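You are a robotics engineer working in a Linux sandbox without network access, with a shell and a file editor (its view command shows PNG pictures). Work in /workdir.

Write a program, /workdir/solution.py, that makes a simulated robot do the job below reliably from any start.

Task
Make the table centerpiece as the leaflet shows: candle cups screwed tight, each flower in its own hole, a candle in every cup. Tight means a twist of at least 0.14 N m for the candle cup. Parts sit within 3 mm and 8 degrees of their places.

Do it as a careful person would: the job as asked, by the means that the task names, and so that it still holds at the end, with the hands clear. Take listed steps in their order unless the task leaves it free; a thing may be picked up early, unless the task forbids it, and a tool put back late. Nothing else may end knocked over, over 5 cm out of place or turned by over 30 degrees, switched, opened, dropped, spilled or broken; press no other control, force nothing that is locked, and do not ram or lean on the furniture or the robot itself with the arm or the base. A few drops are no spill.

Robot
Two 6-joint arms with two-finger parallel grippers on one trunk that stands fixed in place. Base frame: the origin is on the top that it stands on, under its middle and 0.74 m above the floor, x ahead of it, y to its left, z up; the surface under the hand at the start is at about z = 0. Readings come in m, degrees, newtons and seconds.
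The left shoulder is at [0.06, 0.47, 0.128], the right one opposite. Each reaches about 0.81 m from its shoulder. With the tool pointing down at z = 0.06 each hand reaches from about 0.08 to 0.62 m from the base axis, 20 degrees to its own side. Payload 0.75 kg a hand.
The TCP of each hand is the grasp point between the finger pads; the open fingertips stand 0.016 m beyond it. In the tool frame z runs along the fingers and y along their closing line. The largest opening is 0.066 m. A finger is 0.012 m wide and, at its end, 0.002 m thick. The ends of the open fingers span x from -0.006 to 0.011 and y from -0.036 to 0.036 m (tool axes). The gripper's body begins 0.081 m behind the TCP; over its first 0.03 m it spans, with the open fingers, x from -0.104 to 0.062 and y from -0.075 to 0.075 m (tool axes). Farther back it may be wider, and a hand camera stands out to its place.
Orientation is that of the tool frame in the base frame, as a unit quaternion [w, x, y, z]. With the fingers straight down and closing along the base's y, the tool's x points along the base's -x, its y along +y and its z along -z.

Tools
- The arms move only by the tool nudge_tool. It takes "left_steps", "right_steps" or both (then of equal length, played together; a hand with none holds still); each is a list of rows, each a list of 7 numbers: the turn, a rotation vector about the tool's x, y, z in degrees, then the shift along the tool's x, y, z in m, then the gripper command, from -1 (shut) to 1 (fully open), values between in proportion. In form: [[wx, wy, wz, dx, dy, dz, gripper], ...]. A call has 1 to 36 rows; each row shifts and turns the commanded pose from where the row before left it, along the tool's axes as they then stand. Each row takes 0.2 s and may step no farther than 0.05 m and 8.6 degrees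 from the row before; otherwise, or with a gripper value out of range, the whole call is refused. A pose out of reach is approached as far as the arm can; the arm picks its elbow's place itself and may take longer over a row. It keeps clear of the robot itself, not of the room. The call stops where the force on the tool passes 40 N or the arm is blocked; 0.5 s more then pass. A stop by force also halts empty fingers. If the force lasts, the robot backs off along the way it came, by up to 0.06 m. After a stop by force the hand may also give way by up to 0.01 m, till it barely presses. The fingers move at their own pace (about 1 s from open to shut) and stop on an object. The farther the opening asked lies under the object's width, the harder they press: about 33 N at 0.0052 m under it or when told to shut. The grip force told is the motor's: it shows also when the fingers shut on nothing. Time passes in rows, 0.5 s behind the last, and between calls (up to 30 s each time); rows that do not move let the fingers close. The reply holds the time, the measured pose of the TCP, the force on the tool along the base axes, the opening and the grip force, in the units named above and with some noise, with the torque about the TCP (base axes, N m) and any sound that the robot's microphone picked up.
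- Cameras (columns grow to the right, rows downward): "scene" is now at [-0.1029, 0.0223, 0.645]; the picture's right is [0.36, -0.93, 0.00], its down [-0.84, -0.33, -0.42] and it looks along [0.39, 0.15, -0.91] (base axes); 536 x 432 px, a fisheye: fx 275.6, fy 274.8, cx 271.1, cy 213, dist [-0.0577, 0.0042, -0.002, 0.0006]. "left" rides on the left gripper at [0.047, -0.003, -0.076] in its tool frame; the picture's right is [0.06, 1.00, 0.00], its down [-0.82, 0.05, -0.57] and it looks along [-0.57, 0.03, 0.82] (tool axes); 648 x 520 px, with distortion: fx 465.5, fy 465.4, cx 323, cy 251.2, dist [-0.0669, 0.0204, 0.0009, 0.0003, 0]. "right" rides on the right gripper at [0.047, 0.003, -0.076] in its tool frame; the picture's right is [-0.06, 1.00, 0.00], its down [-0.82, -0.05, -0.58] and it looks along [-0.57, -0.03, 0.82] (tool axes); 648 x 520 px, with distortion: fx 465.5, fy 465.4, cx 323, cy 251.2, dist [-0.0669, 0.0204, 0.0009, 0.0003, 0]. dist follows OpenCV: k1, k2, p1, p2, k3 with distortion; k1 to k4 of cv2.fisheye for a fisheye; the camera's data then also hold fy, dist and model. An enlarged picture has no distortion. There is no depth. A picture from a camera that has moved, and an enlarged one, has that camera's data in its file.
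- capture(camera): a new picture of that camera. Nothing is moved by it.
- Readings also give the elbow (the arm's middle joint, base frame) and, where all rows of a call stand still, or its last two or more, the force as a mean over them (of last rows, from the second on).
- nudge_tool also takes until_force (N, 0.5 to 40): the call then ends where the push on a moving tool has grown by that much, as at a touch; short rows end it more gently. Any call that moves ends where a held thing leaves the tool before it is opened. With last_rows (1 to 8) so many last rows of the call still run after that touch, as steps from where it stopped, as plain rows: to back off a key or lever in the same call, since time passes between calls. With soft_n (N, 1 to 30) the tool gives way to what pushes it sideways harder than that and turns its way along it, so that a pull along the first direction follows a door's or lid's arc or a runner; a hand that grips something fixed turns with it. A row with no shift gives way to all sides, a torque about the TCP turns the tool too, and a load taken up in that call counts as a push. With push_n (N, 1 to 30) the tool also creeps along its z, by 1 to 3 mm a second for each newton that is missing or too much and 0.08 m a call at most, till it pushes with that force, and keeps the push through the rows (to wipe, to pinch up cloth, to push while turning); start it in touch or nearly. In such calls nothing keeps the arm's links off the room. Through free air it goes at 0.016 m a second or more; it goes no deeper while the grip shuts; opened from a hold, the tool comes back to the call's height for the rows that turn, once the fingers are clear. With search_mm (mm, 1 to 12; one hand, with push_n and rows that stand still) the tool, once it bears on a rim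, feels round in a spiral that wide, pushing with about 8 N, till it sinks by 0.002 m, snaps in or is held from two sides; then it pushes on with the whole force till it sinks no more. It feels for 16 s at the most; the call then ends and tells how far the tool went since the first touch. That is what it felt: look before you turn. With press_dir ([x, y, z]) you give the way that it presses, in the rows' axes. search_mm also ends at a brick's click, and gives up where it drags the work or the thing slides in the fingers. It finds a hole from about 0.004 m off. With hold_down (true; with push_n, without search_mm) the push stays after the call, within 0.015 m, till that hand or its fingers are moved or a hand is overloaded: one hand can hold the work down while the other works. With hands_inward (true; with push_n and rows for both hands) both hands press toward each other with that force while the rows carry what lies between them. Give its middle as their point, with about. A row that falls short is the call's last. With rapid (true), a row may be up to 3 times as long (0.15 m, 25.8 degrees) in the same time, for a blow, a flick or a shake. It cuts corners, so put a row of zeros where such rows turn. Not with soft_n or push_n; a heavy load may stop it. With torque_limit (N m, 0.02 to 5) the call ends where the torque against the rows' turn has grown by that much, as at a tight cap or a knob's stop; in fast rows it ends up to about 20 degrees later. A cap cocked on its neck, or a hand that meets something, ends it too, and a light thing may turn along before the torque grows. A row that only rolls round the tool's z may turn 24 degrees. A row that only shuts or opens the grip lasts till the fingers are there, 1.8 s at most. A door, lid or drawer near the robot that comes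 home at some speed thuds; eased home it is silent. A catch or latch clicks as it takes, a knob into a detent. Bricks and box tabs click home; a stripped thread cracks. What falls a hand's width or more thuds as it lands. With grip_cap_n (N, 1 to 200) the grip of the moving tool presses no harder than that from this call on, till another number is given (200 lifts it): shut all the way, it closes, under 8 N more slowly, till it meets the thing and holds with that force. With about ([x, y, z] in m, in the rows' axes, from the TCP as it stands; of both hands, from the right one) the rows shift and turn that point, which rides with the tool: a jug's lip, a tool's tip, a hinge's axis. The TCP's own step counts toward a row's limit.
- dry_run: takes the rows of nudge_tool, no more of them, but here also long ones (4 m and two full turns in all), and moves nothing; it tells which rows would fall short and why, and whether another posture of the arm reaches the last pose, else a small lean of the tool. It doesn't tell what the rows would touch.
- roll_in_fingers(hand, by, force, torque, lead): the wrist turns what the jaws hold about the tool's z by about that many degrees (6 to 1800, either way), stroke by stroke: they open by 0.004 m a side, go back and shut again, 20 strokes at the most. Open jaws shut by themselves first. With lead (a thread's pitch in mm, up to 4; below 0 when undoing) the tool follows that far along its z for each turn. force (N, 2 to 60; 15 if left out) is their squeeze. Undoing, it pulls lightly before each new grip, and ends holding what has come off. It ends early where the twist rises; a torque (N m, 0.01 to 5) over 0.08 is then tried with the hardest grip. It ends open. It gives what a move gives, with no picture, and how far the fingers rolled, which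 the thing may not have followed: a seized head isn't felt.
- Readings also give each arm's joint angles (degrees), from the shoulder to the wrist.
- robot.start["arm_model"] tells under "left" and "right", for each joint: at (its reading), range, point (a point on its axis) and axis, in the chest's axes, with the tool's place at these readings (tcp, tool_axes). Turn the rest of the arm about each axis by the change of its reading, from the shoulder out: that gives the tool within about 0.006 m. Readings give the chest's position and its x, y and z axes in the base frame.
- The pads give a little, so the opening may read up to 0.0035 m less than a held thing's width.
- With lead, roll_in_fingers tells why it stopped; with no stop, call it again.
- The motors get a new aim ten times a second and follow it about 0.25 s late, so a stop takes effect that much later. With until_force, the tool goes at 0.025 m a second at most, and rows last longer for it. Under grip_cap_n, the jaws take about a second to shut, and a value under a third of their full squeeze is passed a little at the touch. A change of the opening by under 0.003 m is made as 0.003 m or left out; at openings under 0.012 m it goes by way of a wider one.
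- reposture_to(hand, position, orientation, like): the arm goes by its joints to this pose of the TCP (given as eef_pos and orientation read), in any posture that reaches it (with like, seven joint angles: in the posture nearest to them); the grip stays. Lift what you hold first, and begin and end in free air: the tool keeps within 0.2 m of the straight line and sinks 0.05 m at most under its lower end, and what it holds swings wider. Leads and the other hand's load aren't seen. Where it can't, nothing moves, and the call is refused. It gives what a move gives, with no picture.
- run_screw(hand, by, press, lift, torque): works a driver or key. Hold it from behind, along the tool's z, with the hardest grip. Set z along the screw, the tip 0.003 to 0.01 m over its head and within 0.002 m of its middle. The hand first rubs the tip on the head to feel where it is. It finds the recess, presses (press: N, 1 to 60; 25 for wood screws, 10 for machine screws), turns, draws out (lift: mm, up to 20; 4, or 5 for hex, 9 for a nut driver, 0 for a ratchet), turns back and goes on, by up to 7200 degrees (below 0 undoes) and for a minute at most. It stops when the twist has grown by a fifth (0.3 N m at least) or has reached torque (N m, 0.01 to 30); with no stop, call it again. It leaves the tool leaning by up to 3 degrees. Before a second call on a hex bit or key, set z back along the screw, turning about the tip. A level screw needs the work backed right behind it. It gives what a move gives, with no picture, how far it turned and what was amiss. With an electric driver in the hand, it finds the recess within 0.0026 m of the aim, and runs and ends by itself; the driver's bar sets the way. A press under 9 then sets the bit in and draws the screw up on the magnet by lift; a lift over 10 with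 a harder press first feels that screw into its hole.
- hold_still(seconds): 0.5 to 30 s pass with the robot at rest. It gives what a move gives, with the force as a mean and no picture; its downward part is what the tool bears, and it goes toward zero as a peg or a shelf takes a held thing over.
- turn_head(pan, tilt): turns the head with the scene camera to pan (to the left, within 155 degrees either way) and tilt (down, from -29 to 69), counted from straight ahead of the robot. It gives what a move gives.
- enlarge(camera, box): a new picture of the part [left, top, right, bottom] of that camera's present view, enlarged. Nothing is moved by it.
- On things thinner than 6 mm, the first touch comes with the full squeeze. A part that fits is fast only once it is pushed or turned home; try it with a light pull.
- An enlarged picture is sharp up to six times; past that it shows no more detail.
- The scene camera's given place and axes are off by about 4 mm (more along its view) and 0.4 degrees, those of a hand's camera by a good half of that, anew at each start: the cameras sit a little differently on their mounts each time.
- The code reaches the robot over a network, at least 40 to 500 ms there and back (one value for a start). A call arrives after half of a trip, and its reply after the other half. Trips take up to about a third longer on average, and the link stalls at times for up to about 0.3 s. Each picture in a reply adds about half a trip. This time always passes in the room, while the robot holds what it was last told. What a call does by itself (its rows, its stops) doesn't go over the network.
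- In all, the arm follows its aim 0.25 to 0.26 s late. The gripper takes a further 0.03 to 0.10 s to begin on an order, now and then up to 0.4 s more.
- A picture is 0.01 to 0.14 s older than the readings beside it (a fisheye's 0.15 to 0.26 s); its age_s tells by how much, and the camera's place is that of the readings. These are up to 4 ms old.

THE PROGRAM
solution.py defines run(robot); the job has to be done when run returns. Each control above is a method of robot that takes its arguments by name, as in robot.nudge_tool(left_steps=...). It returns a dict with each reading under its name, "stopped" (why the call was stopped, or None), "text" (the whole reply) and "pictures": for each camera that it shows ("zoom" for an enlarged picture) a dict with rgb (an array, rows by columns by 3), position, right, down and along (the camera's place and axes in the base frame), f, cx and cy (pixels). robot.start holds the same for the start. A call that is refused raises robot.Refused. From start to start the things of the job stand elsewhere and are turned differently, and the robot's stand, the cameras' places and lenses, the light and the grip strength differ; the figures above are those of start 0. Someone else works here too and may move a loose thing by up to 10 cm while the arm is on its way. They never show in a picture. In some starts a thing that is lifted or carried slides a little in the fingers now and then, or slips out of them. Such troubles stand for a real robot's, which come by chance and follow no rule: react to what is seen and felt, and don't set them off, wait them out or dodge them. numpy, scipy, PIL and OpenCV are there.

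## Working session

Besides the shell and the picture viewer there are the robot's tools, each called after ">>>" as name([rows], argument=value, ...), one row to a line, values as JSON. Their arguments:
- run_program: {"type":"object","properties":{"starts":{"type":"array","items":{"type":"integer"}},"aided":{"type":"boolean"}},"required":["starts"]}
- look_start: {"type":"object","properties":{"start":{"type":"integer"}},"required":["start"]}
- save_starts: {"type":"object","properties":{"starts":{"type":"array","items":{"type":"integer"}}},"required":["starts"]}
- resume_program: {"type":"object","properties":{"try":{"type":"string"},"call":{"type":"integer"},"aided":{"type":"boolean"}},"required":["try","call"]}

Start 0 reads:
time: 0.0
left_eef_pos: [0.2972, 0.1941, 0.2662]
left_orientation: [-0.003, 0.0, 1.0, 0.004]
left_force: [0.0, -0.4, -0.2]
left_ft_torque: [0.0, 0.03, 0.0]
left_gripper_width: 0.0659
left_finger_force: 0.0
left_joint angles: [49.4, 1.8, 0.0, 80.5, -0.1, 98.3, 49.3]
left_elbow: [0.105, 0.4179, 0.4258]
right_eef_pos: [0.3469, -0.071, 0.2264]
right_orientation: [-0.004, -0.001, 1.0, -0.006]
right_force: [0.7, 0.2, -0.3]
right_ft_torque: [-0.01, 0.01, 0.0]
right_gripper_width: 0.0659
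right_finger_force: 0.0
right_joint angles: [54.3, 30.2, 0.0, 46.6, 0.0, 104.1, 54.2]
right_elbow: [0.1782, -0.3061, 0.3579]
chest position: [0.0002, 0.0, 0.128]
chest axes: [[1.0, 0.0, 0.0], [0.0, 1.0, 0.0], [0.0, 0.0, 1.0]]
head pan, tilt: [21.3, 64.9]
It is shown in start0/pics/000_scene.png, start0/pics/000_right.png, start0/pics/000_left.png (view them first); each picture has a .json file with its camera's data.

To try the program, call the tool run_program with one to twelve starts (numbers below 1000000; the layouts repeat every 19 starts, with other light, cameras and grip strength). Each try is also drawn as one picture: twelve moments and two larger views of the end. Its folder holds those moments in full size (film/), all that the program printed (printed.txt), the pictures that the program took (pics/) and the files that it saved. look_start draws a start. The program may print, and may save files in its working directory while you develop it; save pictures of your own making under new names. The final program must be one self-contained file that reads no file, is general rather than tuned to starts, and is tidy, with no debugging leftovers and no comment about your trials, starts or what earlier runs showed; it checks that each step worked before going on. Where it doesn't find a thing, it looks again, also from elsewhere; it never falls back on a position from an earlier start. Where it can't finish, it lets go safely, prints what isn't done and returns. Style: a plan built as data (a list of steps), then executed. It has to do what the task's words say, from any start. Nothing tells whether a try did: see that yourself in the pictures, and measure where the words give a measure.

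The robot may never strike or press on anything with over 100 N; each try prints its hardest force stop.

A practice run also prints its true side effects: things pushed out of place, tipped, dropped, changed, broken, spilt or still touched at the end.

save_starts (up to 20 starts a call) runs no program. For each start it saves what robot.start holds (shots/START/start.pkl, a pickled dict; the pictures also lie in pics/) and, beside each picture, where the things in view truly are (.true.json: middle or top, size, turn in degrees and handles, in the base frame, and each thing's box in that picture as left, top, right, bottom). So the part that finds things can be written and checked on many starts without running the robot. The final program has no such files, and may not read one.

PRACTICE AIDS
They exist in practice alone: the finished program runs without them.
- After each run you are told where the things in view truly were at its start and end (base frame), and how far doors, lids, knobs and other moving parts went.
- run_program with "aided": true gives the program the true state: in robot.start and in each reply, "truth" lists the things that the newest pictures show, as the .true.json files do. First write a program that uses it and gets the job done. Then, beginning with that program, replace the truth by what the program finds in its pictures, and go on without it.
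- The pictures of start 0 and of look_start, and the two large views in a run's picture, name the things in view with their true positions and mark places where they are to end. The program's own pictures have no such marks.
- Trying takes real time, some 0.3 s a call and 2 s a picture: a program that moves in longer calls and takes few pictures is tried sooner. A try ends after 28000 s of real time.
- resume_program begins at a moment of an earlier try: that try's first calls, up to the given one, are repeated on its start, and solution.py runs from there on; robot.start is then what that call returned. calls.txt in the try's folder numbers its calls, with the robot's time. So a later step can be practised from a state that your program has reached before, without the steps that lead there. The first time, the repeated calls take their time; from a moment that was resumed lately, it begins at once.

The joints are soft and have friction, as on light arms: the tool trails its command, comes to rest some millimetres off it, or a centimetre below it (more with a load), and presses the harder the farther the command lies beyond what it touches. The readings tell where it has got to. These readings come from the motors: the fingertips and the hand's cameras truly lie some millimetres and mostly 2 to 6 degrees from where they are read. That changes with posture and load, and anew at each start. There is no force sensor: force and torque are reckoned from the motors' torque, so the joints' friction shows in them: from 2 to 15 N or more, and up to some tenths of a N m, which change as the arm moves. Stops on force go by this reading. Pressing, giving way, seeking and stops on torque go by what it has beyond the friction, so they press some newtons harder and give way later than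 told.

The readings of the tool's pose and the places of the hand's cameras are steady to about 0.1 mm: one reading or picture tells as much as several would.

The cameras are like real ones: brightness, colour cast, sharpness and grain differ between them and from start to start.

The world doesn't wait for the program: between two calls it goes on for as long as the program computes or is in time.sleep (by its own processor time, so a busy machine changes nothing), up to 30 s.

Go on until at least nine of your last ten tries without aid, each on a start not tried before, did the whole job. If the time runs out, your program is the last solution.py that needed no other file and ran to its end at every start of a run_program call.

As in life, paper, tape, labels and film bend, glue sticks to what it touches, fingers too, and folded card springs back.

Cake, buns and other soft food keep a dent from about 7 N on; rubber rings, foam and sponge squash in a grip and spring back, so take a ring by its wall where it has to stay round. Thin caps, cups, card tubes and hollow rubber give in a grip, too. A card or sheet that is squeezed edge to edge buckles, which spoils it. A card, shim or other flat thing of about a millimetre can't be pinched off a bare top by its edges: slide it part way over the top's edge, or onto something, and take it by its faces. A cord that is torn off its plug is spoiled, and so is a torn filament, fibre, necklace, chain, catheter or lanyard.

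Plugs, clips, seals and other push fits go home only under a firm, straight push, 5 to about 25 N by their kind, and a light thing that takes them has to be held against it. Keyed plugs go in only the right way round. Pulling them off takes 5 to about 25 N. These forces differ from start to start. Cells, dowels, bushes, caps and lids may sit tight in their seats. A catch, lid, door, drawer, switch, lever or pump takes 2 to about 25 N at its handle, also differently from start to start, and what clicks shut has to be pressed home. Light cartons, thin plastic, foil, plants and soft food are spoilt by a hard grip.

```bash
cd /workdir; ls -laR . | head -50; for f in start0/pics/*.json; do echo $f; cat $f; echo; done; nproc; python3 -c "import cv2, numpy, scipy, PIL; print(cv2.__version__, numpy.__version__, scipy.__version__, PIL.__version__)"; python3 --version
```

```text
.:
total 16
drwxr-xr-x  4 agent agent 4096 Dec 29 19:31 .
drwxr-xr-x 22 root  root  4096 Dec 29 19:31 ..
drwxr-xr-x  2 agent agent 4096 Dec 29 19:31 pics
drwxr-xr-x  3 agent agent 4096 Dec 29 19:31 start0

./pics:
total 8
drwxr-xr-x 2 agent agent 4096 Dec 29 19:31 .
drwxr-xr-x 4 agent agent 4096 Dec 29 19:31 ..

./start0:
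total 12
drwxr-xr-x 3 agent agent 4096 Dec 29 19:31 .
drwxr-xr-x 4 agent agent 4096 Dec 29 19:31 ..
drwxr-xr-x 2 agent agent 4096 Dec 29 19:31 pics

./start0/pics:
total 1256
drwxr-xr-x 2 agent agent   4096 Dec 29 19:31 .
drwxr-xr-x 3 agent agent   4096 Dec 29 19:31 ..
-rw-r--r-- 1 agent agent    275 Jan  1  1970 000_left.json
-rw-r--r-- 1 agent agent 451565 Jan  1  1970 000_left.png
-rw-r--r-- 1 agent agent    277 Jan  1  1970 000_right.json
-rw-r--r-- 1 agent agent 453665 Jan  1  1970 000_right.png
-rw-r--r-- 1 agent agent    273 Jan  1  1970 000_scene.json
-rw-r--r-- 1 agent agent 354060 Jan  1  1970 000_scene.png
start0/pics/000_left.json
{"position": [0.2506, 0.1914, 0.3424], "right": [-0.0596, 0.9982, 0.0093], "down": [0.8199, 0.0436, 0.5709], "along": [0.5695, 0.0417, -0.8209], "f": 465.5, "cx": 323.0, "cy": 251.2, "fy": 465.4, "dist": [-0.0669, 0.0204, 0.0009, 0.0003, 0], "model": "radial", "age_s": 0.09}
start0/pics/000_right.json
{"position": [0.3008, -0.0676, 0.3022], "right": [0.0577, 0.9982, -0.0131], "down": [0.8212, -0.04, 0.5692], "along": [0.5677, -0.0435, -0.8221], "f": 465.5, "cx": 323.0, "cy": 251.2, "fy": 465.4, "dist": [-0.0669, 0.0204, 0.0009, 0.0003, 0], "model": "radial", "age_s": 0.082}
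start0/pics/000_scene.json
{"position": [-0.1029, 0.0223, 0.645], "right": [0.3639, -0.9314, 0.0], "down": [-0.8436, -0.3296, -0.424], "along": [0.3949, 0.1543, -0.9057], "f": 275.6, "cx": 271.1, "cy": 213.0, "fy": 274.8, "dist": [-0.0577, 0.0042, -0.002, 0.0006], "model": "fisheye", "age_s": 0.214}
2
4.12.0 2.3.5 1.16.1 12.3.0
Python 3.13.15
```

View /workdir/start0/pics/000_scene.png

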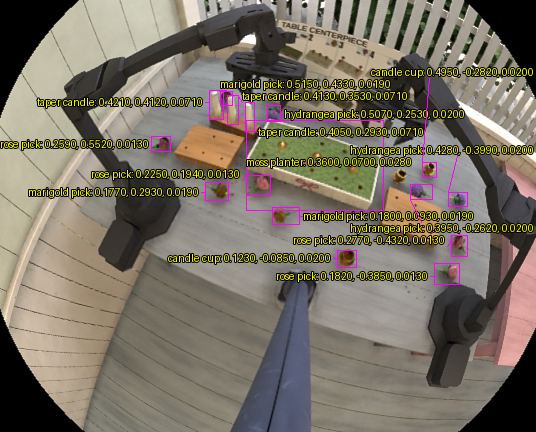

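View /workdir/start0/pics/000_right.png

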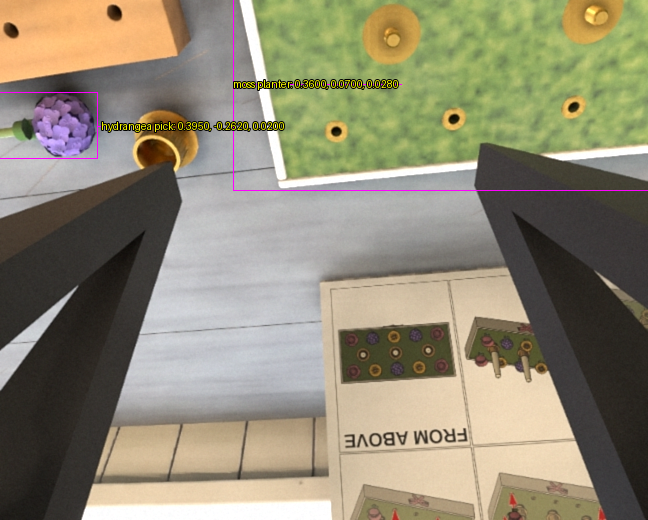

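View /workdir/start0/pics/000_left.png

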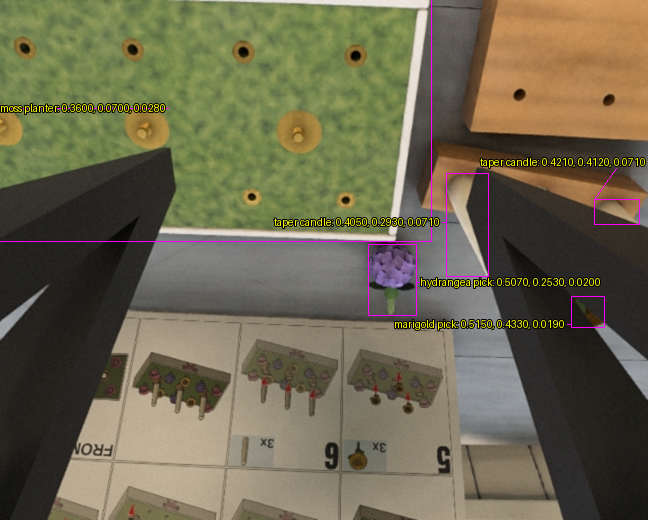

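>>> save_starts(starts=[0,1,2,3,4,5,6,7,8,9,10,11,12,13,14,15,16,17,18])

```text
shots/0: start.pkl, pics/000_scene.true.json, pics/000_right.true.json, pics/000_left.true.json
shots/1: start.pkl, pics/000_scene.true.json, pics/000_right.true.json, pics/000_left.true.json
shots/2: start.pkl, pics/000_scene.true.json, pics/000_right.true.json, pics/000_left.true.json
shots/3: start.pkl, pics/000_scene.true.json, pics/000_right.true.json, pics/000_left.true.json
shots/4: start.pkl, pics/000_scene.true.json, pics/000_right.true.json, pics/000_left.true.json
shots/5: start.pkl, pics/000_scene.true.json, pics/000_right.true.json, pics/000_left.true.json
shots/6: start.pkl, pics/000_scene.true.json, pics/000_right.true.json, pics/000_left.true.json
shots/7: start.pkl, pics/000_scene.true.json, pics/000_right.true.json, pics/000_left.true.json
shots/8: start.pkl, pics/000_scene.true.json, pics/000_right.true.json, pics/000_left.true.json
shots/9: start.pkl, pics/000_scene.true.json, pics/000_right.true.json, pics/000_left.true.json
shots/10: start.pkl, pics/000_scene.true.json, pics/000_right.true.json, pics/000_left.true.json
shots/11: start.pkl, pics/000_scene.true.json, pics/000_right.true.json, pics/000_left.true.json
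shots/12: start.pkl, pics/000_scene.true.json, pics/000_right.true.json, pics/000_left.true.json
shots/13: start.pkl, pics/000_scene.true.json, pics/000_right.true.json, pics/000_left.true.json
shots/14: start.pkl, pics/000_scene.true.json, pics/000_right.true.json, pics/000_left.true.json
shots/15: start.pkl, pics/000_scene.true.json, pics/000_right.true.json, pics/000_left.true.json
shots/16: start.pkl, pics/000_scene.true.json, pics/000_right.true.json, pics/000_left.true.json
shots/17: start.pkl, pics/000_scene.true.json, pics/000_right.true.json, pics/000_left.true.json
shots/18: start.pkl, pics/000_scene.true.json, pics/000_right.true.json, pics/000_left.true.json
```

>>> look_start(start=1)

```text
time: 0.0
left_eef_pos: [0.2996, 0.1892, 0.2977]
left_orientation: [-0.003, 0.0, 1.0, 0.003]
left_force: [0.4, -0.6, -0.3]
left_ft_torque: [0.0, 0.0, 0.02]
left_gripper_width: 0.0661
left_finger_force: 0.1
left_joint angles: [49.4, 4.0, 0.0, 71.7, 0.1, 104.9, 49.4]
left_elbow: [0.112, 0.4092, 0.4228]
right_eef_pos: [0.2831, -0.0643, 0.2757]
right_orientation: [-0.002, 0.001, 1.0, -0.005]
right_force: [-0.1, -0.3, 0.0]
right_ft_torque: [0.0, 0.0, 0.01]
right_gripper_width: 0.0661
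right_finger_force: 0.0
right_joint angles: [61.2, 25.6, 0.0, 44.4, -0.1, 110.7, 61.2]
right_elbow: [0.148, -0.309, 0.373]
chest position: [-0.0, -0.0, 0.1279]
chest axes: [[1.0, 0.0, 0.0], [0.0, 1.0, 0.0], [0.0, 0.0, 1.0]]
head pan, tilt: [-1.5, 62.0]
pictures: runs/002_start1/pics/000_scene.png, runs/002_start1/pics/000_right.png, runs/002_start1/pics/000_left.png
```

```bash
cd /workdir; ls shots/0 shots/0/pics; cat shots/0/pics/000_scene.true.json; echo; python3 -c "
import pickle
d=pickle.load(open('shots/0/start.pkl','rb'))
for k,v in d.items():
    if k=='pictures':
        for c,p in v.items(): print(c,{a:(b.shape if a=='rgb' else b) for a,b in p.items()})
    else: print(k,':',v)
"
```

```text
shots/0:
pics
start.pkl

shots/0/pics:
000_left.json
000_left.png
000_left.true.json
000_right.json
000_right.png
000_right.true.json
000_scene.json
000_scene.png
000_scene.true.json
{"time_s": 0.0, "things": [{"name": "moss planter", "centre": [0.36, 0.07, 0.028], "size": [0.352, 0.168, 0.056], "yaw": -90.0, "tilt": 0, "foot_top_z": [0.0, 0.056], "box": [246, 120, 383, 210]}, {"name": "rose pick", "centre": [0.259, 0.552, 0.013], "size": [0.04, 0.04, 0.068], "yaw": 18.0, "tilt": 71, "foot_top_z": [-0.017, 0.042], "box": [151, 136, 170, 151]}, {"name": "marigold pick", "centre": [0.18, 0.093, 0.019], "size": [0.037, 0.037, 0.066], "yaw": -137.0, "tilt": 90, "foot_top_z": [0.0, 0.037], "box": [272, 207, 299, 224]}, {"name": "hydrangea pick", "centre": [0.507, 0.253, 0.02], "size": [0.04, 0.04, 0.074], "yaw": -84.0, "tilt": 90, "foot_top_z": [0.0, 0.04], "box": [267, 105, 280, 121]}, {"name": "marigold pick", "centre": [0.177, 0.293, 0.019], "size": [0.037, 0.037, 0.066], "yaw": 0.0, "tilt": 90, "foot_top_z": [0.0, 0.037], "box": [205, 182, 228, 200]}, {"name": "rose pick",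 "centre": [0.277, -0.432, 0.013], "size": [0.04, 0.04, 0.068], "yaw": 161.0, "tilt": 71, "foot_top_z": [-0.017, 0.042], "box": [451, 235, 467, 256]}, {"name": "rose pick", "centre": [0.225, 0.194, 0.013], "size": [0.04, 0.04, 0.068], "yaw": 53.0, "tilt": 71, "foot_top_z": [-0.017, 0.042], "box": [246, 175, 270, 195]}, {"name": "hydrangea pick", "centre": [0.395, -0.262, 0.02], "size": [0.04, 0.04, 0.074], "yaw": 179.0, "tilt": 90, "foot_top_z": [-0.008, 0.048], "box": [410, 184, 432, 199]}, {"name": "marigold pick", "centre": [0.515, 0.433, 0.019], "size": [0.037, 0.037, 0.066], "yaw": 124.0, "tilt": 90, "foot_top_z": [0.0, 0.037], "box": [220, 91, 232, 105]}, {"name": "hydrangea pick", "centre": [0.428, -0.399, 0.02], "size": [0.04, 0.04, 0.074], "yaw": 13.0, "tilt": 90, "foot_top_z": [0.0, 0.04], "box": [448, 192, 467, 206]}, {"name": "rose pick", "centre": [0.182, -0.385, 0.013], "size": [0.04, 0.04, 0.068], "yaw": 8.0, "tilt": 71, "foot_top_z": [-0.022, 0.047], "box": [434, 263, 459, 284]}, {"name": "taper candle", "centre": [0.421, 0.412, 0.071], "size": [0.022, 0.022, 0.125], "yaw": -98.0, "tilt": 0, "foot_top_z": [0.008, 0.133], "box": [209, 90, 223, 119]}, {"name": "taper candle", "centre": [0.413, 0.353, 0.071], "size": [0.022, 0.022, 0.125], "yaw": -98.0, "tilt": 0, "foot_top_z": [0.008, 0.133], "box": [227, 95, 238, 124]}, {"name": "taper candle", "centre": [0.405, 0.293, 0.071], "size": [0.022, 0.022, 0.125], "yaw": -98.0, "tilt": 0, "foot_top_z": [0.008, 0.133], "box": [245, 102, 254, 131]}, {"name": "candle cup", "centre": [0.495, -0.282, 0.02], "size": [0.042, 0.042, 0.04], "yaw": 92.0, "tilt": 0, "foot_top_z": [0.0, 0.04], "box": [422, 162, 436, 177]}, {"name": "candle cup", "centre": [0.123, -0.085, 0.02], "size": [0.042, 0.042, 0.04], "yaw": 176.0, "tilt":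 0, "foot_top_z": [0.0, 0.04], "box": [337, 250, 356, 267]}]}
stopped : None
text : time: 0.0
left_eef_pos: [0.2972, 0.1941, 0.2662]
left_orientation: [-0.003, 0.0, 1.0, 0.004]
left_force: [0.0, -0.4, -0.2]
left_ft_torque: [0.0, 0.03, 0.0]
left_gripper_width: 0.0659
left_finger_force: 0.0
left_joint angles: [49.4, 1.8, 0.0, 80.5, -0.1, 98.3, 49.3]
left_elbow: [0.105, 0.4179, 0.4258]
right_eef_pos: [0.3469, -0.071, 0.2264]
right_orientation: [-0.004, -0.001, 1.0, -0.006]
right_force: [0.7, 0.2, -0.3]
right_ft_torque: [-0.01, 0.01, 0.0]
right_gripper_width: 0.0659
right_finger_force: 0.0
right_joint angles: [54.3, 30.2, 0.0, 46.6, 0.0, 104.1, 54.2]
right_elbow: [0.1782, -0.3061, 0.3579]
chest position: [0.0002, 0.0, 0.128]
chest axes: [[1.0, 0.0, 0.0], [0.0, 1.0, 0.0], [0.0, 0.0, 1.0]]
head pan, tilt: [21.3, 64.9]
time : 0.0
left_eef_pos : [0.2972, 0.1941, 0.2662]
left_orientation : [-0.003, 0.0, 1.0, 0.004]
left_force : [0.0, -0.4, -0.2]
left_ft_torque : [0.0, 0.03, 0.0]
left_gripper_width : 0.0659
left_finger_force : 0.0
left_joint angles : [49.4, 1.8, 0.0, 80.5, -0.1, 98.3, 49.3]
left_elbow : [0.105, 0.4179, 0.4258]
right_eef_pos : [0.3469, -0.071, 0.2264]
right_orientation : [-0.004, -0.001, 1.0, -0.006]
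right_force : [0.7, 0.2, -0.3]
right_ft_torque : [-0.01, 0.01, 0.0]
right_gripper_width : 0.0659
right_finger_force : 0.0
right_joint angles : [54.3, 30.2, 0.0, 46.6, 0.0, 104.1, 54.2]
right_elbow : [0.1782, -0.3061, 0.3579]
chest position : [0.0002, 0.0, 0.128]
chest axes : [[1.0, 0.0, 0.0], [0.0, 1.0, 0.0], [0.0, 0.0, 1.0]]
head pan, tilt : [21.3, 64.9]
scene {'position': array([-0.1029,  0.0223,  0.645 ]), 'right': array([ 0.3639, -0.9314,  0.    ]), 'down': array([-0.8436, -0.3296, -0.424 ]), 'along': array([ 0.3949,  0.1543, -0.9057]), 'f': 275.6, 'cx': 271.1, 'cy': 213.0, 'fy': 274.8, 'dist': array([-0.0577,  0.0042, -0.002 ,  0.0006]), 'model': 'fisheye', 'age_s': 0.214, 'rgb': (432, 536, 3)}
right {'position': array([ 0.3008, -0.0676,  0.3022]), 'right': array([ 0.0577,  0.9982, -0.0131]), 'down': array([ 0.8212, -0.04  ,  0.5692]), 'along': array([ 0.5677, -0.0435, -0.8221]), 'f': 465.5, 'cx': 323.0, 'cy': 251.2, 'fy': 465.4, 'dist': array([-0.0669,  0.0204,  0.0009,  0.0003,  0.    ]), 'model': 'radial', 'age_s': 0.082, 'rgb': (520, 648, 3)}
left {'position': array([0.2506, 0.1914, 0.3424]), 'right': array([-0.0596,  0.9982,  0.0093]), 'down': array([0.8199, 0.0436, 0.5709]), 'along': array([ 0.5695,  0.0417, -0.8209]), 'f': 465.5, 'cx': 323.0, 'cy': 251.2, 'fy': 465.4, 'dist': array([-0.0669,  0.0204,  0.0009,  0.0003,  0.    ]), 'model': 'radial', 'age_s': 0.09, 'rgb': (520, 648, 3)}
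arm_model : {'left': {'at': [49.35, 1.77, 0.0, 80.55, -0.05, 98.34, 49.26], 'range': [[-175.0, 175.0], [-104.0, 70.0], [0.0, 0.0], [2.0, 178.0], [-175.0, 175.0], [-105.0, 126.0], [-175.0, 175.0]], 'point': [[0.06, 0.47, -0.048], [0.06, 0.47, 0.0], [0.06, 0.47, 0.0], [0.1048, 0.4178, 0.2981], [0.2339, 0.2674, 0.3248], [0.2985, 0.1922, 0.3382], [0.2978, 0.1932, 0.2334]], 'axis': [[0.0, 0.0, -1.0], [0.7587, 0.6514, 0.0], [0.0, 0.0, 0.0], [0.7587, 0.6514, 0.0], [-0.6456, 0.7519, -0.1337], [0.7586, 0.6515, 0.0009], [0.0068, -0.0093, 0.9999]], 'slides': [False, False, False, False, False, False, False], 'tcp': [0.2972, 0.1941, 0.1384], 'tool_axes': [[-1.0, 0.0006, 0.006], [0.0006, 1.0, 0.0093], [-0.006, 0.0093, -0.9999]]}, 'right': {'at': [54.29, 30.16, 0.0, 46.65, 0.02, 104.06, 54.16], 'range': [[-175.0, 175.0], [-104.0, 70.0], [0.0, 0.0], [2.0, 178.0], [-175.0, 175.0], [-105.0, 126.0], [-175.0, 175.0]], 'point': [[0.06, -0.47, -0.048], [0.06, -0.47, 0.0], [0.06, -0.47, 0.0], [0.178, -0.3058, 0.2295], [0.2917, -0.1477, 0.2752], [0.3485, -0.0687, 0.298], [0.3476, -0.0699, 0.1933]], 'axis': [[0.0, 0.0, 1.0], [-0.8119, 0.5837, 0.0], [0.0, 0.0, 0.0], [-0.8119, 0.5837, 0.0], [0.5683, 0.7905, 0.2283], [-0.812, 0.5837, 0.0003], [-0.0091, -0.0121, -0.9999]], 'slides': [False, False, False, False, False, False, False], 'tcp': [0.3468, -0.0711, 0.0983], 'tool_axes': [[-1.0, -0.0015, 0.0083], [-0.0016, 0.9999, -0.0121], [-0.0083, -0.0121, -0.9999]]}}
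```

View /workdir/runs/002_start1/pics/000_scene.png

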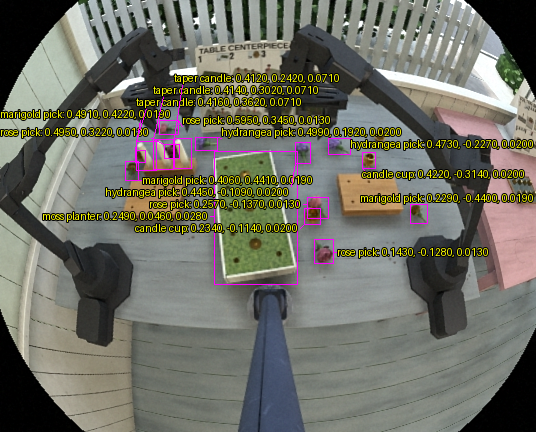

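```bash
cd /workdir; mkdir -p v; cat > mont.py <<'E'
import sys,cv2,numpy as np
def mont(files,out,cols=3,scale=1.0,labels=None):
    ims=[cv2.imread(f) if isinstance(f,str) else f for f in files]
    ims=[cv2.resize(i,None,fx=scale,fy=scale,interpolation=cv2.INTER_AREA if scale<1 else cv2.INTER_CUBIC) for i in ims]
    h=max(i.shape[0] for i in ims);w=max(i.shape[1] for i in ims)
    rows=(len(ims)+cols-1)//cols
    M=np.zeros((rows*h,cols*w,3),np.uint8)
    for k,i in enumerate(ims):
        r,c=divmod(k,cols);M[r*h:r*h+i.shape[0],c*w:c*w+i.shape[1]]=i
        t=labels[k] if labels else (files[k].split('/')[-1] if isinstance(files[k],str) else str(k))
        cv2.putText(M,t,(c*w+3,r*h+14),0,0.5,(0,255,255),1,cv2.LINE_AA)
    cv2.imwrite(out,M)
if __name__=='__main__':
    mont(sys.argv[4:],sys.argv[1],int(sys.argv[2]),float(sys.argv[3]))
E
python3 -c "
from mont import *
import pickle
ims=[pickle.load(open(f'shots/{i}/start.pkl','rb'))['pictures']['scene']['rgb'][:340,:,::-1] for i in range(19)]
mont(ims[:9],'v/a.png',3,1.2);mont(ims[9:],'v/b.png',3,1.2,[str(i) for i in range(9,19)])
"
```

```text
(no output)
```

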